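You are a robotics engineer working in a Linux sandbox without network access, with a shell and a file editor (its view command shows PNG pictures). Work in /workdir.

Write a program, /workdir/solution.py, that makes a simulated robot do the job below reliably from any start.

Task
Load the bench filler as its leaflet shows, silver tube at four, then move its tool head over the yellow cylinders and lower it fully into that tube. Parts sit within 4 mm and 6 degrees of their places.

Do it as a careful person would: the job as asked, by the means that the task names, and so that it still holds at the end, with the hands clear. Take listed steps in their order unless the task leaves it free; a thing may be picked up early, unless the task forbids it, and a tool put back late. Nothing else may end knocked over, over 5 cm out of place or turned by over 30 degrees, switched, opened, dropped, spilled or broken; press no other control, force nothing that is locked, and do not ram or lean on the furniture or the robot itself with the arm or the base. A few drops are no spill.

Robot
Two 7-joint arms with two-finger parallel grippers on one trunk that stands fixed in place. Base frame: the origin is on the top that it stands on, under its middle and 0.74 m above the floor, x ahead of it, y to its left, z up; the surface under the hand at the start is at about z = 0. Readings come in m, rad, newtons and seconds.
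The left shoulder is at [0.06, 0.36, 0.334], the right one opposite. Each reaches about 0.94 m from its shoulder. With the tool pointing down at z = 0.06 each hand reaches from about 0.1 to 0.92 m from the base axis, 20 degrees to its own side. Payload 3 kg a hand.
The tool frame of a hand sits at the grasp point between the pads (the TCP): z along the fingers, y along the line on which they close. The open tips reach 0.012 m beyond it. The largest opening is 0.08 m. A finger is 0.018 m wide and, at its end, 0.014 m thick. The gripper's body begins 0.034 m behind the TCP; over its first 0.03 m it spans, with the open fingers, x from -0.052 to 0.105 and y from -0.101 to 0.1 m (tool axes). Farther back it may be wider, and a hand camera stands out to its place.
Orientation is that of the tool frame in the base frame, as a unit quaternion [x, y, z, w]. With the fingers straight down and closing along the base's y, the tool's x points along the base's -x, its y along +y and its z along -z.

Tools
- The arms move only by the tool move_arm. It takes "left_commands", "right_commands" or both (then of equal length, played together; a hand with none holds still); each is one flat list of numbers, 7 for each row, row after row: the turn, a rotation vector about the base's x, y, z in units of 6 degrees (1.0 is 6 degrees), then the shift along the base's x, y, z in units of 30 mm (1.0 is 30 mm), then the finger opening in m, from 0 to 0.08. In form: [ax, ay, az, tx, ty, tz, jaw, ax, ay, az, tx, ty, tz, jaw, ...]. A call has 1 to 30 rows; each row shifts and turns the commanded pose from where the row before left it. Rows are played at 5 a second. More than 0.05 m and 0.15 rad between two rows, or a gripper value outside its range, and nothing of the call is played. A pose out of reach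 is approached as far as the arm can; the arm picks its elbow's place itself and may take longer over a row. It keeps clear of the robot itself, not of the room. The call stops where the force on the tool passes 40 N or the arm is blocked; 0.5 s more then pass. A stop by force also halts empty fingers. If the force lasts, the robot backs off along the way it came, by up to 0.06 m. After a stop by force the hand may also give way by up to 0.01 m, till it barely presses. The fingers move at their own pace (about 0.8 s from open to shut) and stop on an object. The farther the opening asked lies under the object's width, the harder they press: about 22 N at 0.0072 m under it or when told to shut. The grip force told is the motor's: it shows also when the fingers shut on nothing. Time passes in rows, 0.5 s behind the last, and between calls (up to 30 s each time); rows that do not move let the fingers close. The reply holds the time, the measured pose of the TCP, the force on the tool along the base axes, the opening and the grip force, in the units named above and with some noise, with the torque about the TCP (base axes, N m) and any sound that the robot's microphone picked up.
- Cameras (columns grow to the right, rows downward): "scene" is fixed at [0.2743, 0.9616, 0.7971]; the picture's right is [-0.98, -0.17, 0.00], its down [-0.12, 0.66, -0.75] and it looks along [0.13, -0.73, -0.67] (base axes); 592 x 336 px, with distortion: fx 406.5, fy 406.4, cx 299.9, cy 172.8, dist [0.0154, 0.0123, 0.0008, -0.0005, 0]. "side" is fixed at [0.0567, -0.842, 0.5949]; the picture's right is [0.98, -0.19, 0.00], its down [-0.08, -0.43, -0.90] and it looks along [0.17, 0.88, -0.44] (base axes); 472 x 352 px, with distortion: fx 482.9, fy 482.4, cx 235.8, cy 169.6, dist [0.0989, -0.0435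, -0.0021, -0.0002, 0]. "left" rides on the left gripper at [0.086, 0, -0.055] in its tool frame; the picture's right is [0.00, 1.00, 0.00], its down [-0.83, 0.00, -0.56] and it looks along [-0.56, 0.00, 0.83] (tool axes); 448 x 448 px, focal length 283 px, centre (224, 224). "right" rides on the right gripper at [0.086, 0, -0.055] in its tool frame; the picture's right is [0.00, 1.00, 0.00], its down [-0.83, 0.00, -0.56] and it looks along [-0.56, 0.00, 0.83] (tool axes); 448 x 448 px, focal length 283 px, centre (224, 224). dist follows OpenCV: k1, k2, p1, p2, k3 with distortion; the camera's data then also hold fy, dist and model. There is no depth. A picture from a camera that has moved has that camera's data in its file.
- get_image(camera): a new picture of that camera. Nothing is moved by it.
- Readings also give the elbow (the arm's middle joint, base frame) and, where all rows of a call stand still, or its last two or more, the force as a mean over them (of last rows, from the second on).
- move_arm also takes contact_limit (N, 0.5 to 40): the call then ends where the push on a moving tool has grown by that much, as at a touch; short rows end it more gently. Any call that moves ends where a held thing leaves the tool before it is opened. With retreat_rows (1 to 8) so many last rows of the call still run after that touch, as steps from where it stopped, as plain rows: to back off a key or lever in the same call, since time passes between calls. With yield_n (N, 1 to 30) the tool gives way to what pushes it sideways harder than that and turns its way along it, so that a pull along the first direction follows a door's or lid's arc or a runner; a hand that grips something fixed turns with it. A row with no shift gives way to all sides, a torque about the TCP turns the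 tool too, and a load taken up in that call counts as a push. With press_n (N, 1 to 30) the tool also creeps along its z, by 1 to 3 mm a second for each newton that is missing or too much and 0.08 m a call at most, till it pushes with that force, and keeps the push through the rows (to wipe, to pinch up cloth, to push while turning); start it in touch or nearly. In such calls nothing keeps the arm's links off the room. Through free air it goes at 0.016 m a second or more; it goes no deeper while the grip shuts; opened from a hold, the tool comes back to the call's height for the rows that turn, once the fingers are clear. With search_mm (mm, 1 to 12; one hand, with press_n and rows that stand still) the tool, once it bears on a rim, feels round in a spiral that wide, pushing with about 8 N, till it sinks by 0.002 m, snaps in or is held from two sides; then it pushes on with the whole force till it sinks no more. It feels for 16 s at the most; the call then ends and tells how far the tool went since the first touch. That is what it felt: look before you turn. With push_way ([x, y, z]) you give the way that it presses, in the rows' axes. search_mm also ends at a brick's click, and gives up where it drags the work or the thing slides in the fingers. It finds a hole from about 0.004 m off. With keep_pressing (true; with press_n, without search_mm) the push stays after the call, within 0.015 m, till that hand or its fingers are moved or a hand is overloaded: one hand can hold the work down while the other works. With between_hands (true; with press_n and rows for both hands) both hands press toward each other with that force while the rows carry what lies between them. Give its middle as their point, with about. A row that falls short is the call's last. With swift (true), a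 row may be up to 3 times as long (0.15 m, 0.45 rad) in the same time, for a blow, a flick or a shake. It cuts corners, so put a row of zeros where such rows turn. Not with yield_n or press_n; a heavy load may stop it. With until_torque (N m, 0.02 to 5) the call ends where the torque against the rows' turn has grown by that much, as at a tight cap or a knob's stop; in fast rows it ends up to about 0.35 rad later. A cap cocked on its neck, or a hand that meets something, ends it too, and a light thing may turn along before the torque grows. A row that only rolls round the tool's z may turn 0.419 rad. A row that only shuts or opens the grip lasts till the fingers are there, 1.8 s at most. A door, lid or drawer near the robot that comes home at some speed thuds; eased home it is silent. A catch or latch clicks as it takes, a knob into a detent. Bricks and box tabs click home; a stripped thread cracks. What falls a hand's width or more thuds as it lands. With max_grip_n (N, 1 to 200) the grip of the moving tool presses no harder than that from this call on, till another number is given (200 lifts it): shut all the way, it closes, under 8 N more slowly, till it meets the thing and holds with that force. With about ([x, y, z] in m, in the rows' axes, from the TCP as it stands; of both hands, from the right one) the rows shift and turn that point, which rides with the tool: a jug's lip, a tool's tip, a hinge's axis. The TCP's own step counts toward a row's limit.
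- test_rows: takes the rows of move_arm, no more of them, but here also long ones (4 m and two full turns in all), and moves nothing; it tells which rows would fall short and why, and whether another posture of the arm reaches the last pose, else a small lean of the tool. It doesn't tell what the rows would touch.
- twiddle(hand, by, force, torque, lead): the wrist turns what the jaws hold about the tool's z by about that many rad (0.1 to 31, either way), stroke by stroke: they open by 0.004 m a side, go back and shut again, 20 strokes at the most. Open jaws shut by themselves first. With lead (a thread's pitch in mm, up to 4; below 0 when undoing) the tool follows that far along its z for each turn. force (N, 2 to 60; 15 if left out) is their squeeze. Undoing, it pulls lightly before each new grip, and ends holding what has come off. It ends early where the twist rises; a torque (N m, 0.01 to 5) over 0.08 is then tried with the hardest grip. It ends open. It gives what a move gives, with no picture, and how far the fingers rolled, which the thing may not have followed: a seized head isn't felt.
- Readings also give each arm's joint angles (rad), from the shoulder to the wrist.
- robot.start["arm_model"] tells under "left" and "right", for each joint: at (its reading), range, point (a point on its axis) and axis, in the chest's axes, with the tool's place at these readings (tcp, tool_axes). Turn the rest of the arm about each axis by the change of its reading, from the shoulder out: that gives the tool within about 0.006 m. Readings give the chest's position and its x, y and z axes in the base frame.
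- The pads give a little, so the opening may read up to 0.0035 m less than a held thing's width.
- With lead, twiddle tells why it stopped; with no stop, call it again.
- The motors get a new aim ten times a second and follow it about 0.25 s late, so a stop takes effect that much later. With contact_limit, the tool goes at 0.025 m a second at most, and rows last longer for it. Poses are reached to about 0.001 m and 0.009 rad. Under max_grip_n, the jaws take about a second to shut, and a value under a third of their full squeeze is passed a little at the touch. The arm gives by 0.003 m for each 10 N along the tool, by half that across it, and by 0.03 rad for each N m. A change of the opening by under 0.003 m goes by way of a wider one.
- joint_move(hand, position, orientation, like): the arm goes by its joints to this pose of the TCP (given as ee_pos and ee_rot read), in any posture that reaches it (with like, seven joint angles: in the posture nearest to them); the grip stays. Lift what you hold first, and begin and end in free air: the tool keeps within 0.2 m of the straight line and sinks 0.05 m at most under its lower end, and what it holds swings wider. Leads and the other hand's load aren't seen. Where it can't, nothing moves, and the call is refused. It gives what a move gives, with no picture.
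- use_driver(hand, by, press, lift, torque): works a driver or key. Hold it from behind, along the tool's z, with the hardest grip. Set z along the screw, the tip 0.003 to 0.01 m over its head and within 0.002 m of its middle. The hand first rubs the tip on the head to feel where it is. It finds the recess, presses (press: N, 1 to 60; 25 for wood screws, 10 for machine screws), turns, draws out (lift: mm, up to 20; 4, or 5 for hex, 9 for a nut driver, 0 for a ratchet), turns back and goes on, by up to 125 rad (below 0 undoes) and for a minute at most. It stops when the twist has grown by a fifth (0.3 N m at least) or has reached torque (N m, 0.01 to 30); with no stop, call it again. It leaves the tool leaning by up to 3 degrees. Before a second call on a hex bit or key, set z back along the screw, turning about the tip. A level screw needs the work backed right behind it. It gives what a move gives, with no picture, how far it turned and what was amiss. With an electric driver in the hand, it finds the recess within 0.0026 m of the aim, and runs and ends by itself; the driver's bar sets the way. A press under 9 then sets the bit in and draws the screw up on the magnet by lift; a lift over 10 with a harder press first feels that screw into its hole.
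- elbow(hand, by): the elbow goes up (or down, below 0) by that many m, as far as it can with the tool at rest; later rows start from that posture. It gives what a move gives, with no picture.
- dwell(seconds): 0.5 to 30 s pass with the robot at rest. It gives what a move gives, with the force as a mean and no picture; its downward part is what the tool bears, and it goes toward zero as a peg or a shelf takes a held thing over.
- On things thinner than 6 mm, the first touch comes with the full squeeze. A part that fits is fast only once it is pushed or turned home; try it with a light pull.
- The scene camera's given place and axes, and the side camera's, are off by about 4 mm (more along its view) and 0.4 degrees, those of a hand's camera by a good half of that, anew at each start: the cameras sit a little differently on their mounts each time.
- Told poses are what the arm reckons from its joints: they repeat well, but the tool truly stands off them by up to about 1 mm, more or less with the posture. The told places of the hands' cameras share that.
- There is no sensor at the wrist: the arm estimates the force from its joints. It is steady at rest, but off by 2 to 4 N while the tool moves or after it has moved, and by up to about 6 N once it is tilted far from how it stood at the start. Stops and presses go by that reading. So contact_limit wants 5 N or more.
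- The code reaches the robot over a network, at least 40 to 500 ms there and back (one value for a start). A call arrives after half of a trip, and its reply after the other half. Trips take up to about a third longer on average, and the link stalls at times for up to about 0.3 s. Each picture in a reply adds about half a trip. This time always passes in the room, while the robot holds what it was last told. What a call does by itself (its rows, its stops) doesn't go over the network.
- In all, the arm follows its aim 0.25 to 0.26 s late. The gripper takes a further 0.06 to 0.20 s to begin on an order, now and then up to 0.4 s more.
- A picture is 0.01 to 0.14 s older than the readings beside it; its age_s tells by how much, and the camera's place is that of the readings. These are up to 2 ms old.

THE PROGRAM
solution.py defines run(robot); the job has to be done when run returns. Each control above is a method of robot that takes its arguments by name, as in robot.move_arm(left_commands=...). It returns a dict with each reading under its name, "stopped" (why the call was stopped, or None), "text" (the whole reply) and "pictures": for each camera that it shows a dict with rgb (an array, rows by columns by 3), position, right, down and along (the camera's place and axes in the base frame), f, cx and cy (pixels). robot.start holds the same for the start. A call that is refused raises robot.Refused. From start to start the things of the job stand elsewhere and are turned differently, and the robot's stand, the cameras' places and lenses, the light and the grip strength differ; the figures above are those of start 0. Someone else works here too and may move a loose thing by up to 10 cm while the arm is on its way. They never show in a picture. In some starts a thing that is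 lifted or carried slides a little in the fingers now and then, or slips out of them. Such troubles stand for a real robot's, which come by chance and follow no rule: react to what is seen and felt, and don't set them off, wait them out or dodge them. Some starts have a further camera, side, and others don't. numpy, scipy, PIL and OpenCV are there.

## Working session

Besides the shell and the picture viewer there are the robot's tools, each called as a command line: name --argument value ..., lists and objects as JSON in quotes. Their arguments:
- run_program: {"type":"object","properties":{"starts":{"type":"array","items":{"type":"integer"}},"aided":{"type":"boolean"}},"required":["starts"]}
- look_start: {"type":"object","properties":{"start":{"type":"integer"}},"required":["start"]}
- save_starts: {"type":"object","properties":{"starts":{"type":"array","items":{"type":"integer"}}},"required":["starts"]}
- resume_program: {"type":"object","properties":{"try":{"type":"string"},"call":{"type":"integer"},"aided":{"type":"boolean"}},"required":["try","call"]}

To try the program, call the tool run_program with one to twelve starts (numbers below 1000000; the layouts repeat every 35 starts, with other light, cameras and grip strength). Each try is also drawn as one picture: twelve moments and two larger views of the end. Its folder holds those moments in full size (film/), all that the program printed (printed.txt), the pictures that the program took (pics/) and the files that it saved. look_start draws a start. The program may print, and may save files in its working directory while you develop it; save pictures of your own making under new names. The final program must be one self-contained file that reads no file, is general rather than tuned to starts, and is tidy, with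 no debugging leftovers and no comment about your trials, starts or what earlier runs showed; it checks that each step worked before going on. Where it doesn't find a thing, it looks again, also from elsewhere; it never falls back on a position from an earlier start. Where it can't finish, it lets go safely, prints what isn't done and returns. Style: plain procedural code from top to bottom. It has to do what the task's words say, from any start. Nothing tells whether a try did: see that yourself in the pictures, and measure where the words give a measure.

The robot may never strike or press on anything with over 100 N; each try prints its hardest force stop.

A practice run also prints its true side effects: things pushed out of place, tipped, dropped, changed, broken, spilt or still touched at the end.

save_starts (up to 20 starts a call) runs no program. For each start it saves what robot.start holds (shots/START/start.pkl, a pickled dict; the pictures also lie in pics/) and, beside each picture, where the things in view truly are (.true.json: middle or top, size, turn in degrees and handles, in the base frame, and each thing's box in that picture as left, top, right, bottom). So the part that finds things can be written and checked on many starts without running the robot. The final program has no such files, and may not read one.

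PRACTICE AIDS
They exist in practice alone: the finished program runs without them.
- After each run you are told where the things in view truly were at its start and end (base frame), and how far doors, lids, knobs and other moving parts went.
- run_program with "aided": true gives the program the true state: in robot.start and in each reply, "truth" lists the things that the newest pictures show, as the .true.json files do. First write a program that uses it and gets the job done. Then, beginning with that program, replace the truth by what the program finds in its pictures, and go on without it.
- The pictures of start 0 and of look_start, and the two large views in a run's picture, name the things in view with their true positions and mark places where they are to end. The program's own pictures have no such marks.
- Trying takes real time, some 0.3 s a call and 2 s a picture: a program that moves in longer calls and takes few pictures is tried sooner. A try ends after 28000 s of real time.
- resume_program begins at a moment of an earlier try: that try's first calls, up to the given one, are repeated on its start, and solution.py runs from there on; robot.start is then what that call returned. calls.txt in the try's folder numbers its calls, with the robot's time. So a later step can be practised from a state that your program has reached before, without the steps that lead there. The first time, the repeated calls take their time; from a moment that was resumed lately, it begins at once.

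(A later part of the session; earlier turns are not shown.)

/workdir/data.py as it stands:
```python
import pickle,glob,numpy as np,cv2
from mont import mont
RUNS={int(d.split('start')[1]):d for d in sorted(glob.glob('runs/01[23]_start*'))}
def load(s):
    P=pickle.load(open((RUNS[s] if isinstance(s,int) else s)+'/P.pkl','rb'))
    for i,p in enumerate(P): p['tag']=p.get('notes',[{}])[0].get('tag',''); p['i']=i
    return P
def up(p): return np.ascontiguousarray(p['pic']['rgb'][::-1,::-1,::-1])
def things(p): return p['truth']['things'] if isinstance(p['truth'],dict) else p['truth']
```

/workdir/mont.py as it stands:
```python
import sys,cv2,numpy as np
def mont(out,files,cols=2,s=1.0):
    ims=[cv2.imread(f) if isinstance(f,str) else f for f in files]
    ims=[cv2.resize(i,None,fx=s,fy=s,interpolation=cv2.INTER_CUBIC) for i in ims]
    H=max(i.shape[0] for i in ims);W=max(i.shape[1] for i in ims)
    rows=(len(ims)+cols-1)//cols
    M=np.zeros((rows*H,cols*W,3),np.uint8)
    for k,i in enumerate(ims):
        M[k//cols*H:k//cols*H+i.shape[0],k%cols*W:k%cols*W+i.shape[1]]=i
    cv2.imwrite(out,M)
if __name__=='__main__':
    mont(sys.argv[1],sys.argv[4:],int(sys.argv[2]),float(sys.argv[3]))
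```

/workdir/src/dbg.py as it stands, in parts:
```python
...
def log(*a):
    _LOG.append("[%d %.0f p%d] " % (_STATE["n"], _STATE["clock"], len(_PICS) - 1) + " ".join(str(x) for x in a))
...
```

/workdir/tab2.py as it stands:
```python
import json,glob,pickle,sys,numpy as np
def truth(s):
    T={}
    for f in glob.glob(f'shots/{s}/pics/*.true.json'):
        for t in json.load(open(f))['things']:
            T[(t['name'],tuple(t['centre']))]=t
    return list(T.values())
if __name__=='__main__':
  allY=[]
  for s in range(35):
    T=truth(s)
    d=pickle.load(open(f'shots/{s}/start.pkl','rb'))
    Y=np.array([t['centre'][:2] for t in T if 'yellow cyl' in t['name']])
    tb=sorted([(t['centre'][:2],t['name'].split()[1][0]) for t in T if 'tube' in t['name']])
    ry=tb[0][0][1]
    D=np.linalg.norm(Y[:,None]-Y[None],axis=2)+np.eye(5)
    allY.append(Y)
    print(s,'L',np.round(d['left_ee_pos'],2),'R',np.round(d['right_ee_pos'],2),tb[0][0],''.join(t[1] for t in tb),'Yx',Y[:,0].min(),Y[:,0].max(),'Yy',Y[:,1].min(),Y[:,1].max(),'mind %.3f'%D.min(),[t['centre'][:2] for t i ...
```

```bash
cd /workdir; cat > st.py <<'E'
import sys,glob,re
tot={}
for d in sorted(glob.glob('runs/'+sys.argv[1])):
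    try: L=open(d+'/log.txt').read().split('\n')
    except: continue
    c={'holder':[0,0],'tube':[0,0]}
    for l in L:
        m=re.match(r'\[(\d+) (\d+) p-?\d+\] +(\w+) (\w+)',l)
        if not m: continue
        if m[3]=='CARRY': c[m[4]][0]+=1
        if m[3]=='LOST': c[m[4]][1]+=1
    try: p=open(d+'/printed.txt').read()[:20].strip()
    except: p=''
    print(d[5:],c['holder'],c['tube'],p.replace('\n',' '))
E
python st.py '*' | awk '{printf "%s | ", $0} NR%3==0 {print ""}'; cat tr.py; cat mk.sh
```

```text
005_start3 [0, 0] [0, 0] recent call last): | 006_start3 [0, 0] [0, 0] recent call last): | 007_start3 [0, 0] [0, 0]  | 
008_start3 [0, 0] [0, 0]  | 009_start3 [0, 0] [0, 0] Traceback (most rece | 010_start3 [0, 0] [0, 0] Traceback (most rece | 
011_start3 [0, 0] [0, 0]  | 012_start0 [0, 0] [0, 0] MOVED h0 [ 0.234 -0. | 012_start1 [0, 0] [0, 0] SLID h3 89 [-3.7  0. | 
013_start10 [0, 0] [0, 0] BAD t1 [0.36, 0.171, | 013_start11 [0, 0] [0, 0] SLID h0 38 [-0.1 -2. | 013_start12 [0, 0] [0, 0] notravel notravel no | 
013_start2 [0, 0] [0, 0] SLID t2 131 [1.8 0.4 | 013_start4 [0, 0] [0, 0] LOST h0 38 [0.2526 0 | 013_start5 [0, 0] [0, 0]  | 
013_start6 [0, 0] [0, 0]  | 013_start7 [0, 0] [0, 0] SLID t3 147 [10.9  0 | 013_start8 [0, 0] [0, 0] SLID h2 71 [2.  1. | 
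013_start9 [0, 0] [0, 0] SLID h0 39 [1.4 2.3 | 014_start0 [7, 2] [0, 0] Not done: setting th | 014_start3 [30, 0] [0, 0] Not done: setting th | 
015_start10 [0, 0] [0, 0] Not done: drops | 015_start3 [0, 0] [0, 0] Not done: drops | 015_start5 [0, 0] [0, 0] Not done: drops | 
015_start6 [0, 0] [0, 0] Not done: drops | 016_start3 [0, 0] [0, 0] Not done: probe | 017_start0 [5, 0] [5, 0] Done: the filler is | 
017_start1 [6, 0] [5, 0] Done: the filler is | 017_start3 [7, 0] [5, 0] Done: the filler is | 017_start5 [21, 2] [30, 2] Not done: setting th | 
018_start10 [5, 0] [5, 0] Done: the filler is | 018_start2 [5, 0] [6, 2] Not done: setting th | 018_start4 [6, 0] [5, 0] Done: the filler is | 
018_start5 [7, 1] [5, 0] Done: the filler is | 018_start6 [6, 0] [5, 0] Done: the filler is | 018_start7 [5, 0] [6, 1] Done: the filler is | 
018_start8 [6, 0] [5, 0] Done: the filler is | 018_start9 [7, 2] [5, 0] Done: the filler is | 019_start0 [6, 0] [9, 5] Not done: setting th | 
019_start1 [6, 0] [14, 6] Not done: setting th | 019_start3 [5, 0] [10, 5] Not done: setting th | 019_start6 [5, 0] [24, 5] Not done: setting th | 
020_start11 [5, 0] [8, 5] Not done: setting th | 020_start12 [5, 0] [11, 5] Not done: setting th | 020_start14 [5, 0] [9, 5] Not done: setting th | 
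020_start6 [5, 0] [9, 5] Not done: setting th | 021_start1 [0, 0] [0, 0] Not done: trial | 021_start11 [0, 0] [0, 0] Not done: trial | 
021_start3 [0, 0] [0, 0] Not done: trial | 022_start15 [6, 0] [6, 1] Done: the filler is | 022_start16 [6, 0] [5, 0] Done: the filler is | 
022_start17 [6, 1] [9, 2] Done: the filler is | 022_start18 [5, 0] [6, 1] Not done: setting th | 022_start19 [5, 0] [7, 3] Not done: setting th | 
022_start2 [6, 0] [6, 1] Done: the filler is | 022_start20 [6, 0] [10, 4] Not done: setting th | 022_start21 [5, 0] [5, 2] Not done: setting th | 
022_start22 [6, 1] [5, 0] Done: the filler is | 022_start5 [7, 2] [7, 2] Not done: setting th | # tube story of a run: events and true tube moves
import sys,re,glob
from data import *
for d in sorted(sum([glob.glob(f'runs/{a}') for a in sys.argv[1].split(',')],[])):
    P=load(d); ev=[]; last={}; kind=sys.argv[2] if len(sys.argv)>2 else 'tube'
    seen=[]
    for p in P:
        for t in things(p) if p['truth'] else []:
            if ('tube' if kind=='tube' else 'yellow cyl') in t['name'] and (t['tilt']>4 or t['centre'][2]<0.06 and kind=='tube'):
                c=np.array(t['centre'])
                if not any(np.abs(c-s).max()<0.012 for s in seen): seen.append(c); ev.append((p['n']+.5,f"p{p['i']} at {(100*c).round().astype(int).tolist()} t{t['tilt']}".replace(', ',',')))
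    for l in open(d+'/log.txt'):
        m=re.match(r'\[(\d+) (\d+) p-?\d+\] +(DROP|PUSH|NOT GRIPPED|no route|LOST|CARRY '+kind+'|TEXT.*passed|TEXT.*blocked|NO LANE|RISE CUT|Trace)(.*)',l)
        if not m: continue
        k,r=m[3],m[4]; f=[float(x) for x in re.findall(r'-?\d+\.\d*',r)]; cm=lambda v:str([round(100*x) for x in v]).replace(', ',',')
        s={'DROP':lambda:'\n DROP'+cm([f[0]+f[3],f[1]+f[4]]),'PUSH':lambda:f'PUSH{r.split()[1][0]}{f[0]:.0f}'+cm(f[1:3])+cm(f[7:9]),'CARRY '+kind:lambda:f'CARRY{r.split()[1][0]}{f[0]:.0f}'+cm(f[1:4])+'>'+cm(f[7:10])}.get(k,lambda:k[:12].replace('TEXT','FORCE')+'@'+m[1])()
        ev.append((int(m[1]),s))
    out=[]
    for _,s in sorted(ev,key=lambda e:e[0]):
        if s not in out[-3:]: out.append(s)
    print('==',d,'; '.join(out))
#!/bin/bash
cd /workdir
if [ "$1" = final ]; then cat src/{a_head,b_kin,c_move,d_plan,e_see,f_find,g_main}.py | grep -v '#DBG' > solution.py
else cat src/{a_head,b_kin,c_move,d_plan,e_see,f_find,g_main}.py ${1:+src/$1.py} src/dbg.py > solution.py; fi
python -c "import solution" && (python -m pyflakes solution.py 2>/dev/null; wc -l solution.py)
```

```bash
cd /workdir; sed -n '/CARRY tube/,$p' runs/022_start17/log.txt | head -42 | cut -c1-220
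```

```text
[197 284 p31] CARRY tube 8 left cost 2.02 [0.3556 0.6194 0.1068] [ 0.24 -0.24 -0.94] to [0.3599 0.0922 0.0282] [ 0.07 -0.39 -0.94  2.72  0.06  0.68  1.47]
[199 296 p31]  jm left [0.325  0.6587 0.2224] qerr 0.048
[200 297 p31]  jm left [0.3556 0.6194 0.2068] qerr 0.003
[203 300 p32]   locate tube seated 0.90 true [0.355, 0.62, 0.063] err [ 0.3  0.3 -0.7] tilt 0.1/0 yaw 0.0
[203 300 p32]   adjust [-0.3  1.   0. ] [-0. -0.  0.]
[206 304 p32]   forget tube 8 [0.3553 0.6203 0.0623]
[207 306 p32] lane 16 tries 0 cost 12.9
[208 309 p32]  jm left [0.3554 0.6693 0.1485] qerr 0.034
[209 310 p32]  jm left [0.3554 0.6692 0.1275] qerr 0.026
[210 312 p32]  jm left [0.4141 0.6691 0.1275] qerr 0.010
[211 313 p32]  jm left [0.4727 0.669  0.1275] qerr 0.022
[212 314 p32]  jm left [0.5314 0.6689 0.1275] qerr 0.044
[213 315 p32]  jm left [0.5312 0.5939 0.1275] qerr 0.030
[214 316 p32]  jm left [0.531  0.5189 0.1276] qerr 0.031
[215 317 p32]  jm left [0.5308 0.444  0.1276] qerr 0.032
[216 318 p32]  jm left [0.4808 0.3961 0.1277] qerr 0.018
[217 319 p32] TEXT joint_move None ['the left forearm leant on something, up to 22 N']
[217 319 p32]  jm left [0.4806 0.3214 0.1277] qerr 0.031
[218 320 p32] TEXT joint_move stopped (left hand): the force on the tool passed its limit at 40 N (the readings are from after the stop); the commanded pose is now the measured one ['the left forearm leant on something, 
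[218 320 p32]  jm left [0.4804 0.2466 0.1278] qerr 0.037
[218 320 p32] put plan cost 0.16 [ 1.   -0.1  -0.3   2.42  0.04  1.16  0.17]
[219 322 p32]  jm left [0.4858 0.2488 0.1929] qerr 0.013
[220 323 p32]  jm left [0.4819 0.2539 0.258 ] qerr 0.040
[221 324 p32]  jm left [0.43   0.1637 0.2438] qerr 0.062
[222 325 p32]  jm left [0.36   0.0924 0.2299] qerr 0.118
[224 327 p33]   held share 0.45 change [ -4.4   3.4 -19. ] [ 2.   2.4 -1.1] true [0.382, 0.082, 0.191] err [-24.6  11.2 -24.4] tilt 3.2/44 yaw 0.0
[224 327 p33]   target share 0.89 [ 0.4  0.3 -0. ] [0.3603 0.0926 0.0282]
[228 330 p34]   held share 0.46 change [-2.4  2.1  0.4] [ 1.   1.1 -0.2] true [0.384, 0.083, 0.179] err [-25.4  10.7 -25.2] tilt 1.6/47 yaw 0.0
[228 330 p34]   target share 0.91 [ 0.4  0.3 -0. ] [0.3603 0.0925 0.0282]
[229 332 p34]   before [-0.1  0.2 68.5] [-0.1  -0.07 -0.  ]
[230 334 p34] TEXT move_arm stopped in row 10 (left hand): the force on the tool changed by as much as was asked; the commanded pose now lies on the row's line, as far along as the tool got ["stopped in row 10 (left hand
[230 334 p34]   down [ 0.   0.4 37. ] [-3.4 -1.1  1.8]
[233 336 p35]   held share 0.47 change [-2.9  1.9  0.4] [ 0.9  1.4 -0. ] true [0.384, 0.082, 0.18] err [-25.8  11.9 -26.2] tilt 1.5/49 yaw 0.0
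[233 336 p35]   target share 0.90 [ 0.2  0.3 -0. ] [0.3601 0.0925 0.0282]
[234 338 p35]   before [-0.2 -0.8 67.8] [ 0.16  0.18 -0.07]
[235 341 p35] TEXT move_arm stopped in row 9 (left hand): the force on the tool changed by as much as was asked; the commanded pose now lies on the row's line, as far along as the tool got ["stopped in row 9 (left hand):
[236 349 p35] TEXT move_arm None ['the left tool went since the first touch: [-0.0201, 0.0098, -0.0475]']
[236 349 p35]   down [-21.2   9.8 -10.4] [-3.5 -0.7  2.3]
[240 353 p36]   forget tube 8 [0.3599 0.0923 0.0857]
[240 353 p36]   locate tube standing 0.44 true [0.363, 0.091, 0.099] err [ 22.7 -11.4 -19.5] tilt 0.0/90 yaw 0.0
[240 353 p36]   locate tube lying 0.33 true [0.363, 0.091, 0.099] err [-45.6 145.6 -64. ] tilt 90.0/90 yaw 0.0
[240 353 p36]   locate tube lying 0.34 true [0.363, 0.091, 0.099] err [  93.5 -104.3  -86. ] tilt 90.0/90 yaw 0.0
```

```bash
cd /workdir; grep -h -B1 "LOST tube" runs/01[78]*/log.txt | cut -c1-150; python tr.py '018_start2,018_start7,019*,020*' | cut -c1-330; cat t_route.py; cat sim.py | head -80
```

```text
[344 476 p64]  jm left [0.3824 0.6137 0.2476] qerr 0.650
[344 476 p64] LOST tube [0.3559 0.5699 0.2061] 0.0
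--
[437 611 p78]  jm left [0.3606 0.2713 0.229 ] qerr 0.003
[437 611 p78] LOST tube [0.3604 0.272  0.2281] 0.0
--
[270 436 p48] TEXT move_arm stopped in row 6 (left hand): the held thing left the tool; the commanded pose is now the measured one ['stopped in row 6 
[270 436 p48] LOST tube [0.4708 0.5703 0.1919] 0.0
--
[321 530 p56]  jm left [0.2735 0.2703 0.3413] qerr 0.003
[321 530 p56] LOST tube [0.2733 0.27   0.3413] 0.0
--
[226 378 p40] TEXT move_arm stopped in row 6 (left hand): the held thing left the tool; the commanded pose is now the measured one ['stopped in row 6 
[226 378 p40] LOST tube [0.4126 0.5717 0.2032] 0.0
== runs/018_start2 CARRYl2[36,57,11]>[36,4,3]; CARRYl1[30,57,11]>[36,12,3]; CARRYl1[41,57,11]>[36,20,3]; CARRYl1[47,57,11]>[36,27,3]; LOST@270; CARRYl2[24,57,11]>[36,35,3]; LOST@321; PUSHl6[28,31][-1,7]; p57 at [27,39,1] t90; FORCE move_ar@333; no route@333; p58 at [27,46,1] t90; no route@339; no route@342; no route@345; no rout
== runs/018_start7 CARRYl2[35,57,11]>[36,4,3]; CARRYl1[30,57,11]>[36,12,3]; CARRYl1[41,57,11]>[36,20,3]; LOST@226; CARRYl1[47,57,11]>[36,27,3]; CARRYl2[24,57,11]>[36,35,3]
== runs/019_start0 CARRYl1[36,52,11]>[36,-1,3]; 
 DROP[32,6]; LOST@188; CARRYl4[16,6,2]>[36,14,3]; p35 at [21,6,1] t90; CARRYl1[41,52,11]>[36,-1,3]; 
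 DROP[26,16]; LOST@233; CARRYl1[47,52,11]>[36,-1,3]; p41 at [26,16,6] t0; 
 DROP[31,51]; LOST@252; CARRYl2[24,52,11]>[36,-1,3]; p43 at [40,53,5] t90; 
 DROP[34,51]; LOST@270; p45 at [-4,86,1] t90; p45 at [68,65,1] t90; CARRYl1[30,52,11]>[36,7,3]; 
 DROP[23,49]; LOST@362; p68 at [23,36,1] t90; PUSHl1[71,66][-7,-2]; FORCE joint_m@443; FORCE joint_m@444; PUSHl2[71,66][-7,-2]; FORCE joint_m@450; PUSHl2[31,10][0,-7]; FORCE joint_m@543; p111 at [62,64,1] t90; CARRYl1[61,60,2]>[36,-1,3]; CARRYl1[26,16,10]>[36,22,3]; PUSHr9[30,13][0,7]; PUSHl8[51,3][-1,7]; PUSHl7[51,3][-1,7]; CAR
== runs/019_start1 CARRYl2[35,57,11]>[36,4,3]; 
 DROP[30,11]; LOST@194; CARRYl2[16,9,2]>[36,4,3]; p35 at [21,10,1] t90; CARRYr2[16,9,2]>[36,4,3]; CARRYl2[30,57,11]>[36,12,3]; 
 DROP[24,55]; LOST@246; CARRYl1[41,57,11]>[36,20,3]; p41 at [22,44,1] t90; 
 DROP[29,12]; LOST@268; CARRYl1[47,57,11]>[36,20,3]; p43 at [29,12,6] t0; 
 DROP[23,50]; LOST@289; CARRYl1[24,57,11]>[36,20,3]; p45 at [28,50,1] t90; p45 at [17,43,1] t90; 
 DROP[34,17]; LOST@309; PUSHr8[31,19][0,-7]; p47 at [28,12,1] t90; p47 at [26,12,6] t0; CARRYl1[26,12,10]>[36,20,3]; CARRYl4[17,48,2]>[36,12,3]; PUSHr8[29,19][-1,-7]; p58 at [28,5,1] t90; PUSHl3[28,13][-1,-7]; CARRYl1[28,-6,2]>[36,35,3]; p61 at [28,-2,1] t90; LOST@421; p63 at [18,36,1] t90; CARRYl4[17,48,2]>[36,12,3]
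== runs/019_start3 CARRYl2[36,67,11]>[36,14,3]; 
 DROP[25,67]; LOST@193; CARRYl1[41,67,11]>[36,14,3]; p32 at [32,59,2] t90; 
 DROP[31,16]; LOST@212; CARRYl3[17,16,2]>[36,14,3]; p34 at [21,16,1] t90; CARRYl3[16,16,2]>[36,14,3]; CARRYl1[30,67,11]>[36,22,3]; 
 DROP[23,50]; LOST@267; p41 at [23,50,6] t0; CARRYl1[47,67,11]>[36,30,3]; 
 DROP[35,33]; LOST@309; p48 at [-21,57,-73] t90; CARRYl1[24,67,11]>[36,30,3]; 
 DROP[30,42]; LOST@401; p71 at [25,26,1] t90; CARRYl3[23,50,10]>[36,22,3]; CARRYr5[25,27,2]>[26,5,1]; p117 at [23,10,11] t90; p118 at [23,10,8] t90; CARRYr4[21,13,2]>[36,45,3]; p119 at [23,9,1] t90; PUSHl7[29,60][7,-2]; PUSHl9[31,36][0,-7]
== runs/019_start6 CARRYl1[35,47,11]>[36,-6,3]; 
 DROP[22,17]; LOST@183; p34 at [22,17,6] t0; CARRYr1[22,17,10]>[36,-6,3]; CARRYl2[30,47,11]>[36,2,3]; 
 DROP[22,6]; LOST@233; CARRYl2[41,47,11]>[36,10,3]; p41 at [23,5,6] t0; 
 DROP[27,21]; LOST@255; CARRYl0[23,5,10]>[36,2,3]; p43 at [18,41,1] t90; CARRYl1[47,47,11]>[36,10,3]; FORCE joint_m@292; FORCE joint_m@293; 
 DROP[35,2]; LOST@298; p49 at [-22,8,-73] t90; CARRYl4[24,47,11]>[36,17,3]; 
 DROP[36,47]; LOST@382; CARRYl2[35,60,2]>[36,10,3]; p67 at [35,56,1] t90; p70 at [36,10,16] t7; p75 at [24,48,18] t8; p76 at [24,48,14] t8; p82 at [30,48,17] t8; p83 at [30,48,14] t8; CARRYl2[30,47,11]>[36,10,3]; PUSHl8[32,8][-1,7]; PUSHl8[31,8][0,7]; PUSHr8[31,8][0,7]; CARRYl2[30,12,6]>[36,25,3]
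== runs/020_start11 CARRYl2[36,57,11]>[36,4,3]; 
 DROP[48,31]; LOST@207; CARRYl1[41,57,11]>[36,4,3]; p33 at [49,37,1] t90; 
 DROP[45,5]; LOST@238; p35 at [-1,-34,1] t90; CARRYl1[61,69,2]>[36,4,3]; CARRYl1[47,57,11]>[36,4,3]; 
 DROP[50,61]; LOST@405; CARRYl1[24,57,11]>[36,4,3]; p80 at [63,65,1] t90; 
 DROP[37,4]; LOST@439; CARRYl1[30,57,11]>[36,12,3]; 
 DROP[52,38]; LOST@534; p105 at [51,38,6] t0; CARRYl1[51,38,10]>[36,12,3]; PUSHl1[66,65][-7,1]; p150 at [57,67,1] t90; CARRYl2[58,71,2]>[36,19,3]
== runs/020_start12 CARRYl1[36,52,11]>[36,-1,3]; 
 DROP[35,53]; LOST@203; CARRYl1[41,52,11]>[36,-1,3]; p37 at [36,61,1] t90; 
 DROP[48,22]; LOST@229; p39 at [50,14,1] t90; CARRYl2[36,65,2]>[36,-1,3]; p69 at [30,52,15] t11; p69 at [29,52,6] t7; p70 at [30,52,14] t13; p76 at [36,53,17] t21; p77 at [36,53,14] t21; p79 at [27,72,1] t90; CARRYl2[23,70,2]>[36,-1,3]; CARRYl1[47,52,11]>[36,14,3]; 
 DROP[48,29]; LOST@549; CARRYl2[54,35,2]>[36,14,3]; p104 at [51,32,1] t90; CARRYl1[24,52,11]>[36,22,3]; NOT GRIPPED@588; CARRYl1[30,52,11]>[36,7,3]; 
 DROP[48,7]; LOST@689; p132 at [48,0,1] t90; CARRYl1[24,52,11]>[36,22,3]; 
 DROP[53,39]; LOST@742; PUSHl1[61,35][-1,7]; p142 at [60,38,1] t90; CARRYl1[60,48,2]>[24,52,0]; p143 at [56,45,1] t90; CARRYl1[24,52,11]>[36,22,3]
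== runs/020_start14 CARRYl2[36,67,11]>[36,14,3]; 
 DROP[39,14]; LOST@209; CARRYl1[30,67,11]>[36,22,3]; 
 DROP[35,72]; LOST@231; p33 at [8,98,1] t90; CARRYl1[41,67,11]>[36,30,3]; 
 DROP[43,30]; LOST@289; p43 at [47,23,1] t90; CARRYl1[47,67,11]>[36,30,3]; 
 DROP[50,47]; LOST@340; CARRYl1[24,67,11]>[36,30,3]; p53 at [60,47,1] t90; 
 DROP[48,30]; LOST@372; p55 at [52,36,1] t90; CARRYl3[57,50,2]>[17,9,1]; p78 at [23,10,11] t90; p79 at [23,10,8] t90; CARRYl5[27,10,2]>[36,37,3]; p81 at [23,10,1] t90; PUSHl12[-8,-25][7,0]; no route@514; PUSHl10[34,18][-6,4]; CARRYl2[12,100,2]>[36,22,3]; CARRYl2[11,101,2]>[36,22,3]
== runs/020_start6 CARRYl1[35,47,11]>[36,-6,3]; 
 DROP[53,50]; LOST@193; CARRYl0[53,49,10]>[36,-6,3]; p33 at [53,49,6] t0; CARRYl1[30,47,11]>[36,2,3]; 
 DROP[53,30]; LOST@253; p39 at [56,19,1] t90; CARRYl2[41,47,11]>[36,10,3]; 
 DROP[52,29]; LOST@309; p49 at [51,28,6] t0; CARRYl0[51,28,10]>[36,10,3]; CARRYl1[47,47,11]>[36,17,3]; 
 DROP[48,23]; LOST@393; p63 at [48,22,6] t0; CARRYl1[48,22,10]>[36,17,3]; CARRYl3[24,47,11]>[36,25,3]; 
 DROP[53,30]; LOST@450; PUSHl4[-7,11][-6,4]; p70 at [53,30,6] t0; CARRYl1[53,30,10]>[36,25,3]; PUSHl8[51,5][0,7]; PUSHl7[51,5][0,7]
from sim import *
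from multiprocessing import Pool
def plot(job,paths,title):
    I=np.full((420,330,3),255,np.uint8); F=S.inverse(job['filler'])
    px=lambda p:(int(150+ p[0]*560),int(290-p[1]*560))
    for n,(T,h,r) in list(S.filler_solids(job).items())+[(0,s) for s in S.room_solids(job)]:
        c=S.apply(F@S.inverse(T),S.block(S.both(h[0]+r),S.both(h[1]+r),S.both(h[2]))); cv2.polylines(I,[cv2.convexHull(np.array([px(p) for p in c]))],True,(170,170,170),1)
    for P in paths:
        P=S.apply(F,P)
        for a,b in zip(P,P[1:]):
            k=int(np.clip((a[2]-.05)/.11,0,1)*255); cv2.line(I,px(a),px(b),(255-k,0,k),1,cv2.LINE_AA)
    return label(I,title)
def one(s):
    job,y0=layout(s); out=[f'{s} y0={y0}']; t=time.time(); paths=[]
    for n,p in zip(S.NEST_Y,S.parts_of(job,'holder')): p['pose']=S.seat(job['filler'],'holder',n); p['state']='seated'
    for i,p in enumerate(S.parts_of(job,'tube')): p['silver']=i==s%5
    while S.loose(job,'tube'):
        plan=S.next_move(job,'tube')
        if not plan: out.append('NOPLAN'); break
        out.append(move(job,plan)); paths.append(job['path'])
    return ' | '.join(out)+f' {time.time()-t:.0f}s',plot(job,paths,out[0])
if __name__=='__main__':
    R_=Pool(2).map(one,[int(a) for a in sys.argv[1:]])
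    for r in R_: print(r[0])
    mont('v/a.png',[r[1] for r in R_],3,1)
# kinematic stand-in for planning tests
from dev import *
from tab2 import truth
import pickle,itertools
from scipy.spatial.transform import Rotation
D0=pickle.load(open('shots/0/start.pkl','rb'))
def setq(job,h,q):
    T=S.tool_at(job,h,q); job['now'].update({h+'_joint angles':q,h+'_ee_pos':T[:3,3],h+'_ee_rot':Rotation.from_matrix(T[:3,:3]).as_quat()}); job['aim'][h]=T
def setjaw(job,h,w): job['now'][h+'_gripper_width']=job['jaw'][h]=w
def newjob(y0):
    job=mkjob(); job.update(now={},aim={},jaw={},range=np.array(D0['arm_model']['left']['range']),trouble={h:[] for h in S.HANDS},busy='right',random=np.random.default_rng(0),filler=S.frame((0.36,y0-0.255,0)))
    job['last seen']=None
    for h in S.HANDS: setq(job,h,S.PARKED); setjaw(job,h,0.08)
    return job
def add(job,kind,pose,state,silver=False):
    p=dict(name=next(job['names']),kind=kind,pose=pose,state=state,silver=silver); job['parts'].append(p); return p
def layout(s):
    T=truth(s); y0=round([t for t in T if 'tube' in t['name']][0]['centre'][1]-0.12,3); job=newjob(y0)
    for t in T:
        if 'yellow cyl' in t['name']: add(job,'holder',S.frame((*t['centre'][:2],0),S.turn(2,np.radians(t['yaw']))),'standing')
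    for i,g in enumerate(S.rack_slots(job)): add(job,'tube',g,'seated',i==1)
    return job,y0
def yawlean(pose): return int(round(np.degrees(np.arctan2(-pose[0,1],pose[1,1])))),int(round(np.degrees(np.arctan2(-pose[2,0],-pose[2,2]))))
def move(job,plan):
    h,part=plan['hand'],plan['part']; kind=part['kind']; out={}
    setq(job,S.OTHER[h],S.PARKED); job['busy']=h; setjaw(job,h,S.PICK_JAW[kind])
    stops=[]
    def swing(job,hand,q,l=0): stops.append(q); setq(job,hand,q); return True
    S.swing_to=swing
    ok=S.travel(job,h,plan['hover']); setq(job,h,plan['hover']); S.forget(job,part); grip=S.inverse(plan['pose'])@part['pose']; setjaw(job,h,S.WIDTH[kind])
    poses=[plan['target']@S.frame(rot=S.turn(2,np.radians(sp)))@S.inverse(grip) for sp in range(0,360,S.SYMMETRY[kind])]
    o=S.plan_hovers(job,h,poses,S.PUT_JAW[kind],S.LEAST_RISE[kind],S.RISE[kind]); txt=f'{h[0]}{plan["cost"]:.1f}{yawlean(plan["pose"])}'
    if not ok: txt+='NOROUTE1'
    if not o: txt+='NOPUT'
    elif S.lane_spots(job,part,plan['target']):
        q0=S.follow(job,h,plan['hover'],[S.shifted(plan['pose'],S.UP*z) for z in(.07,.045,.02,0,.02,.042)])[-1]; setq(job,h,q0); part['grip']=grip; L=[]; S.log=lambda *a:L.append(a)
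        Q=[q0]+S.plan_lane(job,h,part,plan['target']); setq(job,h,Q[-1]); T=[S.tool_at(job,h,q)@grip for a,b in zip(Q,Q[1:]) for q in np.linspace(a,b,5)] or [np.eye(4)]
        job['path']=np.array([t[:3,3] for t in T]); txt+=' '+' '.join(map(str,L[-1]+(L[1] if len(L)>2 else ()))).replace('np.int64','').replace('np.float64','')+' t%.0f'%np.degrees(max(map(S.tilt,T)))
    else:
        del stops[:]; ok=S.travel(job,h,o[0][3],S.part_balls(kind,grip)); setq(job,h,o[0][3])
        Q=[plan['hover']]+stops; path=np.vstack([[S.apply(S.tool_at(job,h,q),grip[:3,3]) for q in np.linspace(a,b,8)] for a,b in zip(Q,Q[1:])]) if ok else np.zeros((1,3))
        txt+=f'>{yawlean(o[0][2])[0]} r{100*(S.tool_at(job,h,o[0][3])-o[0][2])[2,3]:.0f} n{len(stops)} z{100*path[:,2].max():.0f}'+('' if ok else 'NOROUTE2'); job['path']=path
    part['pose']=plan['target']; part['state']='seated'; job['parts'].append(part)
    return txt.replace(', ',',')
def reach(job,plan):
    h=plan['hand']; setq(job,S.OTHER[h],S.PARKED); job['busy']=h; setjaw(job,h,0)
    def swing(job,hand,q,l=0): setq(job,hand,q); return True
    S.swing_to=swing
    return S.travel(job,h,plan['hover'])
```

View /workdir/start0/pics/000_scene.png

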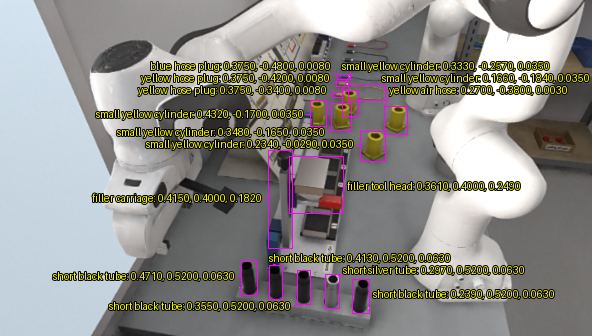

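```bash
cd /workdir; cat > sl.py <<'E'
# true slide of held parts: offset of part centre in the tool frame between hover picture and held pictures
import sys,glob
from data import *
from scipy.spatial.transform import Rotation
for d in sorted(sum([glob.glob(f'runs/{a}') for a in sys.argv[1].split(',')],[])):
    P=load(d); out=[]; prev=None
    for p in P:
        tag=[n['tag'] for n in p.get('notes',[])]
        if not tag or not tag[0].startswith('held') or not p['truth']: prev=None; continue
        kind=tag[0].split()[1]; h=p['cam']; now=p['now']
        if now[h+'_gripper_width']<0.015: continue
        tcp=np.array(now[h+'_ee_pos'])
        T=[t for t in things(p) if ('tube' if kind=='tube' else 'yellow cyl') in t['name']]
        if not T: continue
        t=min(T,key=lambda t:np.linalg.norm(t['centre']-tcp)); dd=np.linalg.norm(t['centre']-tcp)-(0.0445 if kind=='tube' else 0.023)
        s=f"{kind[0]}{1000*dd:.0f}/{t['tilt']}"
        if (dd>0.002 or t['tilt']>3) and (prev is None or abs(dd-prev)>0.0015): out.append(('+' if prev is not None else '')+s)
        prev=dd
    print(d[5:],' '.join(out))
E
python sl.py '017*,018*,022*'; grep -n "NECK\|lathe\|held tube" src/e_see.py | head -20; grep -h SLID runs/01[23]*/printed.txt | cut -c1-100
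```

```text
017_start0 
017_start1 
017_start3 
017_start5 
018_start10 
018_start2 +t-2/4
018_start4 
018_start5 +t-3/4
018_start6 
018_start7 
018_start8 t3/0
018_start9 h4/1
022_start15 
022_start16 
022_start17 t2/44
022_start18 t5/45 t2/0 t3/0
022_start19 t4/0
022_start2 t3/0
022_start20 t-40/90
022_start21 
022_start22 
022_start5 t-1/90 t2/7
85:def lathe(*rings):
102:                 lathe((0.02275, 0.009), (0.02275, 0.0681), (0.02185, HOLDER_HEIGHT))]
103:TUBE_PIECES = [lathe((0.0128, 0), (0.0128, 0.09), (NECK_RADIUS, 0.0945)),
104:               lathe((NECK_RADIUS, 0.09), (NECK_RADIUS, TUBE_HEIGHT))]
105:MOUTH = lathe((NECK_RADIUS - 0.001, TUBE_HEIGHT))
115:    "held tube": {"colour": TUBE_PIECES, "dark": [MOUTH]},
SLID t1 186 [-1.5 -0.1  3. ] 1
SLID h3 89 [-3.7  0.8  1.4] 1
SLID t1 198 [-1.5 -0.5  1.6] 0
SLID t0 215 [-2.4 -0.3  1.9] 2
SLID h0 38 [-0.1 -2.5 -0.5] 0
SLID t2 131 [1.8 0.4 1.7] 0
SLID t3 149 [ 0.8 -0.5  3.5] 0
SLID t4 166 [1.3 0.4 4. ] 0
SLID h4 108 [-0.2  0.4  0.3] 4
SLID t1 188 [-0.5 -0.4  2.5] 1
SLID t3 147 [10.9  0.4 19.5] 3
SLID h2 71 [2.  1.  0.3] 0
SLID h3 88 [-11.9   5.   14.5] 15
SLID h0 39 [1.4 2.3 1.2] 1
SLID h2 73 [-0.2  3.4 -0.4] 0
SLID h3 90 [0.4 2.6 0.7] 0
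SLID t4 164 [2.4 0.5 2.2] 1
```

```bash
cd /workdir; cat > op.py <<'E'
import sys,glob
from data import *
for d in sorted(sum([glob.glob(f'runs/{a}') for a in sys.argv[1].split(',')],[])):
    P=load(d); out=[]
    for p in P:
        tag=[n['tag'] for n in p.get('notes',[])]
        if tag and tag[0].startswith('held'):
            h=p['cam']; now=p['now']; s=f"{tag[0][5]}{1000*now[h+'_gripper_width']:.1f}/{now[h+'_grip_force']:.0f}"
            if s not in out: out.append(s)
    print(d[5:],' '.join(out))
E
python op.py '022_start5,022_start20,022_start18,018_start2'; sed -n '/CARRY tube/,$p' runs/022_start18/log.txt | awk '/CARRY/{n++} n==2' | grep -v locate | cut -c1-200 | head -40; cat runs/022_start18/calls.txt | sed -n '185,192p' | cut -c1-200; ls runs/022_start18
```

```text
018_start2 h44.9/24 h44.7/24 h44.9/23 h45.4/24 h44.7/23 t25.0/24 t24.9/24
022_start18 h44.6/40 h44.6/41 h43.7/41 h44.8/41 h45.4/41 t24.7/41 t24.5/40 t24.5/42
022_start20 h44.8/40 h45.4/41 h45.4/40 h44.8/41 h44.6/40 t24.8/40 t25.0/40 t24.6/40
022_start5 h44.6/34 h44.6/35 h45.5/35 h45.5/34 h43.9/32 h43.9/33 t25.1/35 t24.8/35
[268 485 p51] CARRY tube 21 left cost 1.33 [0.3695 0.8828 0.0189] [-0.04 -0.4  -0.92] to [0.3592 0.1443 0.0277] [-1.12  0.66  0.04  1.63  0.13  1.24 -2.78]
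[270 498 p51]  jm left [0.3694 0.8826 0.1189] qerr 0.005
[273 501 p52]   adjust [ 1.3  6.5 -1.9] [-6.4  0.6 -1.2]
[276 508 p52]   forget tube 21 [0.3666 0.8445 0.013 ]
[277 510 p52] put plan cost 1.11 [ 0.77  0.22  0.1   2.16 -0.4   1.76 -0.3 ]
[278 512 p52]  jm left [0.3644 0.907  0.1718] qerr 0.005
[279 513 p52]  jm left [0.4248 0.8398 0.1905] qerr 0.008
[280 515 p52]  jm left [0.471  0.7658 0.2089] qerr 0.005
[281 516 p52]  jm left [0.5018 0.6885 0.2256] qerr 0.018
[282 517 p52]  jm left [0.5186 0.6096 0.2408] qerr 0.054
[283 518 p52]  jm left [0.5214 0.5331 0.2522] qerr 0.066
[284 520 p52]  jm left [0.5115 0.4611 0.2614] qerr 0.146
[285 521 p52]  jm left [0.4904 0.396  0.2665] qerr 0.012
[286 522 p52]  jm left [0.4599 0.3369 0.2668] qerr 0.010
[287 524 p52]  jm left [0.4293 0.2361 0.2441] qerr 0.068
[288 526 p52]  jm left [0.3992 0.187  0.2358] qerr 0.109
[289 527 p52]  jm left [0.3598 0.1401 0.2301] qerr 0.023
[291 528 p53]   held share 0.00 change [0. 0. 0.] [0. 0. 0.] true [0.352, 0.17, 0.191] err [  6.8 -25.3  -5.5] tilt 0.1/45 yaw 0.0
[291 528 p53]   target share 0.00 [-0.  0.  0.] [0.3592 0.1443 0.0277]
[295 532 p54]   held share 0.00 change [0. 0. 0.] [0. 0. 0.] true [0.352, 0.17, 0.158] err [  7.4 -25.9  -4.9] tilt 0.1/45 yaw 0.0
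[295 532 p54]   target share 0.00 [-0.  0.  0.] [0.3592 0.1443 0.0277]
[296 533 p54]   before [ 0.3 -0.1 67.8] [-0.02  0.07  0.  ]
[297 538 p54]   down [-0.2  0.3 -2.3] [ 0.3 -3.6  0.5]
[301 542 p55]   forget tube 21 [0.3592 0.1442 0.0852]
[301 542 p55]   shine [(0.59, 0.64, False)]
185 280.7 s move_arm
186 283.0 s move_arm
187 284.4 s move_arm
188 285.7 s move_arm
189 291.6 s joint_move
190 293.1 s joint_move
191 294.4 s joint_move
192 295.9 s move_arm
P.pkl
calls.txt
film
film.png
log.txt
pics
printed.txt
solution.py
```

```bash
cd /workdir; cat src/e_see.py | sed -n 1,200p
```

```text
# ---------------------------------------------------------------- pictures

def camera_pose(job, hand, picture):
    """A hand camera's pose as it is told, but tied to the place that is read for the tool."""
    axes = np.column_stack([picture["right"], picture["down"], picture["along"]])
    return frame(tool(job, hand)[:3, 3] + axes @ CAMERA[:3, :3].T @ CAMERA[:3, 3], axes)


def finger_solids(pose, jaw):
    return [box(pose, (-x, x), sorted((s * (jaw / 2 + y0), s * (jaw / 2 + y1))), z)
            for s in (-1, 1) for x, y0, y1, z in ((0.0095, -0.001, 0.015, (-0.009, 0.013)),
                                                  (0.0105, 0.002, 0.021, (-0.02, -0.005)),
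                                                  (0.011, 0.008, 0.028, (-0.045, -0.014)))]


def shoot(job, hand):
    """A picture from a hand's camera, with the channels in which edges are sought."""
    job["now"] = job["robot"].dwell(seconds=0.5)
    picture = job["robot"].get_image(camera=hand)["pictures"][hand]
    colour = np.sqrt(cv2.GaussianBlur(np.asarray(picture["rgb"], np.float32), (0, 0), 0.7) / 128)
    red, green, blue = np.moveaxis(colour, 2, 0)
    light = colour.mean(axis=2)
    return {"hand": hand, "pose": camera_pose(job, hand, picture) @ job["mount"][hand],
            "f": picture["f"], "centre": np.array([picture["cx"], picture["cy"]]) - 0.5,
            "fingers": finger_solids(tool(job, hand), opening(job, hand)),
            "colour": colour, "light": light, "dark": -light, "white": np.percentile(light, 70),
            "yellow": np.minimum(red, green) - blue, "red": red - np.maximum(green, blue)}


def project(view, points):
    local = apply(inverse(view["pose"]), points)
    return view["centre"] + view["f"] * local[..., :2] / np.maximum(local[..., 2:], 0.01)


def on_level(view, pixels, height):
    """Where the lines of sight through pixels meet a level plane."""
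    flat = (np.asarray(pixels, float) - view["centre"]) / view["f"]
    rays = flat @ view["pose"][:3, :2].T + view["pose"][:3, 2]
    eye = view["pose"][:3, 3]
    return eye + rays * (height - eye[2]) / np.minimum(rays[..., 2:], -1e-3)


def in_picture(view, pixels, border=2):
    size = np.array(view["light"].shape[::-1])
    return np.all((pixels >= border) & (pixels <= size - 1 - border), axis=-1)


def sample(image, pixels):
    if image.ndim == 3:
        return np.stack([sample(image[..., k], pixels) for k in range(image.shape[2])], axis=-1)
    return ndimage.map_coordinates(image, [pixels[..., 1], pixels[..., 0]], order=1, mode="nearest")


def hidden(eye, points, solids):
    """Which of the points lie in or behind one of the solids."""
    covered = np.zeros(len(points), bool)
    for solid in solids:
        to_solid, half, rounding = solid
        start = apply(to_solid, eye)
        size = half + [rounding, rounding, 0]
        t = (np.array([[-size], [size]]) - start) / (apply(to_solid, points) - start + 1e-12)
        first = np.maximum(t.min(axis=0).max(axis=1), 0)
        last = np.minimum(t.max(axis=0).min(axis=1), 1)
        hit = first < last
        if hit.any():
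            shares = np.linspace(first[hit], last[hit], 9)[..., None]
            covered[hit] |= distance(solid, eye + shares * (points[hit] - eye)).min(axis=0) < 0
    return covered


def visible(view, points, solids):
    return (in_picture(view, project(view, points))
            & ~hidden(view["pose"][:3, 3], points, solids + view["fingers"]))


# ---------------------------------------------------------------- fitting shapes to edges

HUE = 0.18


def block(x, y, z):
    return np.array(list(itertools.product(x, y, z)), float)


def lathe(*rings):
    """The corners of a round piece, given as (radius, height) pairs."""
    angles = np.linspace(0, 2 * np.pi, 40, endpoint=False)
    return np.array([(r * np.cos(a), r * np.sin(a), z) for r, z in rings for a in angles])


def both(half, middle=0.0):
    return middle - half, middle + half


def bevelled(middle, half, bevel):
    return np.vstack([block(*map(both, half - less, middle)) for less in bevel * (1 - np.eye(3))])


LABEL_PIECES = [block(both(0.0066), both(0.0082), [0]) + label for label in LABELS]
DIVIDER_PIECES = [block(both(0.029), both(0.0072, y * PITCH), [0.0223]) for y in np.arange(-1.5, 2)]
HOLDER_PIECES = [bevelled((0, 0, 0.005), (0.02785, 0.02785, 0.00445), 0.00115),
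                 lathe((0.02275, 0.009), (0.02275, 0.0681), (0.02185, HOLDER_HEIGHT))]
TUBE_PIECES = [lathe((0.0128, 0), (0.0128, 0.09), (NECK_RADIUS, 0.0945)),
               lathe((NECK_RADIUS, 0.09), (NECK_RADIUS, TUBE_HEIGHT))]
MOUTH = lathe((NECK_RADIUS - 0.001, TUBE_HEIGHT))

# A shape lists channels, each with the convex pieces that together stand out in it. Where two
# outlines run close together, the first one counts.
SHAPES = {
    "labels": {"light": LABEL_PIECES},
    "tray": {"light": LABEL_PIECES + DIVIDER_PIECES},
    "holder": {"yellow": HOLDER_PIECES},
    "sunk holder": {"yellow": [np.maximum(corners, [-1, -1, 0.0066]) for corners in HOLDER_PIECES]},
    "tube": {"dark": [MOUTH], "colour": TUBE_PIECES},
    "held tube": {"colour": TUBE_PIECES, "dark": [MOUTH]},
    "handle": {"red": [bevelled((HANDLE_X, 0, HANDLE_Z), (0.0225, 0.0105, 0.0095), 0.0025)]},
}


def outline(view, pose, pieces, solids, taken):
    """Points on the pieces' visible outline, away from the taken pixels, and its normals there."""
    eye = apply(inverse(pose), view["pose"][:3, 3])
    points, normals, hulls = [np.zeros((0, 3))], [np.zeros((0, 2))], []
    for corners in pieces:
        if np.ptp(corners[:, 2]) == 0 and unit(eye - corners[0])[2] < 0.25:
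            continue
        pixels = project(view, apply(pose, corners))
        order = cv2.convexHull(pixels.astype(np.float32), returnPoints=False)[:, 0]
        order = np.append(order, order[0])
        sides = np.diff(pixels[order], axis=0)
        outward = unit(sides)[:, ::-1] * [1, -1]
        way = np.append(0, np.cumsum(length(sides)))
        count = int(np.clip(way[-1] / 2, 8, 300))
        at = np.interp((np.arange(count) + 0.5) * way[-1] / count, way, np.arange(len(way)))
        side = np.minimum(at.astype(int), len(sides) - 1)
        first, second = corners[order[side]], corners[order[side + 1]]
        points.append(first + (at - side)[:, None] * (second - first))
        normals.append(outward[side])
        hulls.append((outward, np.sum(outward * pixels[order[:-1]], axis=1)))
    points, normals = np.vstack(points), np.vstack(normals)
    keep = visible(view, apply(pose, points), solids)
    beyond = project(view, apply(pose, points)) + normals
    keep &= np.all(length(beyond[:, None] - taken) > 6, axis=1)
    for outward, limits in hulls:
        keep &= np.any(beyond @ outward.T > limits, axis=1)
    return points[keep], normals[keep]


def edges(image, pixels, normals, reach):
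    """How far along each normal the image falls most (in colour: changes most), and how much."""
    steps = np.arange(-reach - 0.5, reach + 0.6, 0.5)
    spots = pixels[:, None] + steps[:, None] * normals[:, None]
    fall = sum(sample(image, spots - normals[:, None] + aside)
               - sample(image, spots + normals[:, None] + aside)
               for s in (-0.8, 0.8) for aside in [normals[:, None, ::-1] * [s, -s]]) / 2
    if image.ndim == 3:
        fall = length(fall)
    before, here, after = fall[:, :-2], fall[:, 1:-1], fall[:, 2:]
    peaks = np.where((here > before) & (here >= after), np.maximum(here, 0), 0)
    best = (np.arange(len(pixels)),
            np.argmax(np.sqrt(peaks) / (1 + (steps[1:-1] / reach) ** 2), axis=1))
    bend = np.minimum(before + after - 2 * here, -1e-6)
    return steps[1:-1][best[1]] + np.clip((before - after) / bend / 4, -0.3, 0.3)[best], peaks[best]


def fit(view, shape, pose, spread, solids, reaches=(9, 6, 4, 3, 3), pivot=np.eye(4)):
    """The pose near a guess that the picture shows, and the share of its outline that fits.

    The spread tells how far the guess may be off, as a shift and a turn of the pivot, a frame
    in the shape. Each round seeks edges within its reach in pixels. Hue is blurred in the
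    pictures, so the rounds of shortest reach go by the whole colour.
    """
    spread = np.append(spread, 0.3)
    x = np.zeros(7)
    for reach in reaches:
        poses = [nudged(pose @ pivot, x[:6] + step) @ inverse(pivot)
                 for step in 1e-5 * np.eye(7, 6, -1)]
        slopes, misses, trust, ways, pixels = [], [], [], [], np.zeros((0, 2))
        for channel, pieces in SHAPES[shape].items():
            points, normals = outline(view, poses[0], pieces, solids, pixels)
            pixels, *moved = [project(view, apply(near, points)) for near in poses]
            sharp = reach <= 3 and channel in ("yellow", "red")
            offset, contrast = edges(view["colour" if sharp else channel], pixels, normals, reach)
            if sharp:
                contrast *= ((sample(view[channel], pixels - 3 * normals) > HUE)
                             & (sample(view[channel], pixels + 3 * normals) < HUE + 0.05))
            slopes.append(np.column_stack([*np.sum((moved - pixels) * normals, axis=2) / 1e-5,
                                           np.ones(len(points))]))
            misses.append(offset - x[6])
            ways.append(normals)
            trust.append(np.clip((contrast - 0.03) / 0.07, 0, 1))
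        slopes, misses, trust = np.vstack(slopes), np.concatenate(misses), np.concatenate(trust)
        step = np.zeros(7)
        for scale in np.geomspace(reach, reach / 4, 5):
            weighted = slopes.T * trust / (1 + ((misses - slopes @ step) / scale) ** 2) ** 2
            step = np.linalg.solve(weighted @ slopes + np.diag(2 / spread ** 2),
                                   weighted @ misses - 2 * x / spread ** 2)
        x += step
    matched = np.sqrt(trust) * np.clip(1.6 - np.abs(misses - slopes @ step), 0, 1)
    rarity = np.sum(np.vstack(ways) @ np.vstack(ways).T > 0.95, axis=1) ** -0.5
```

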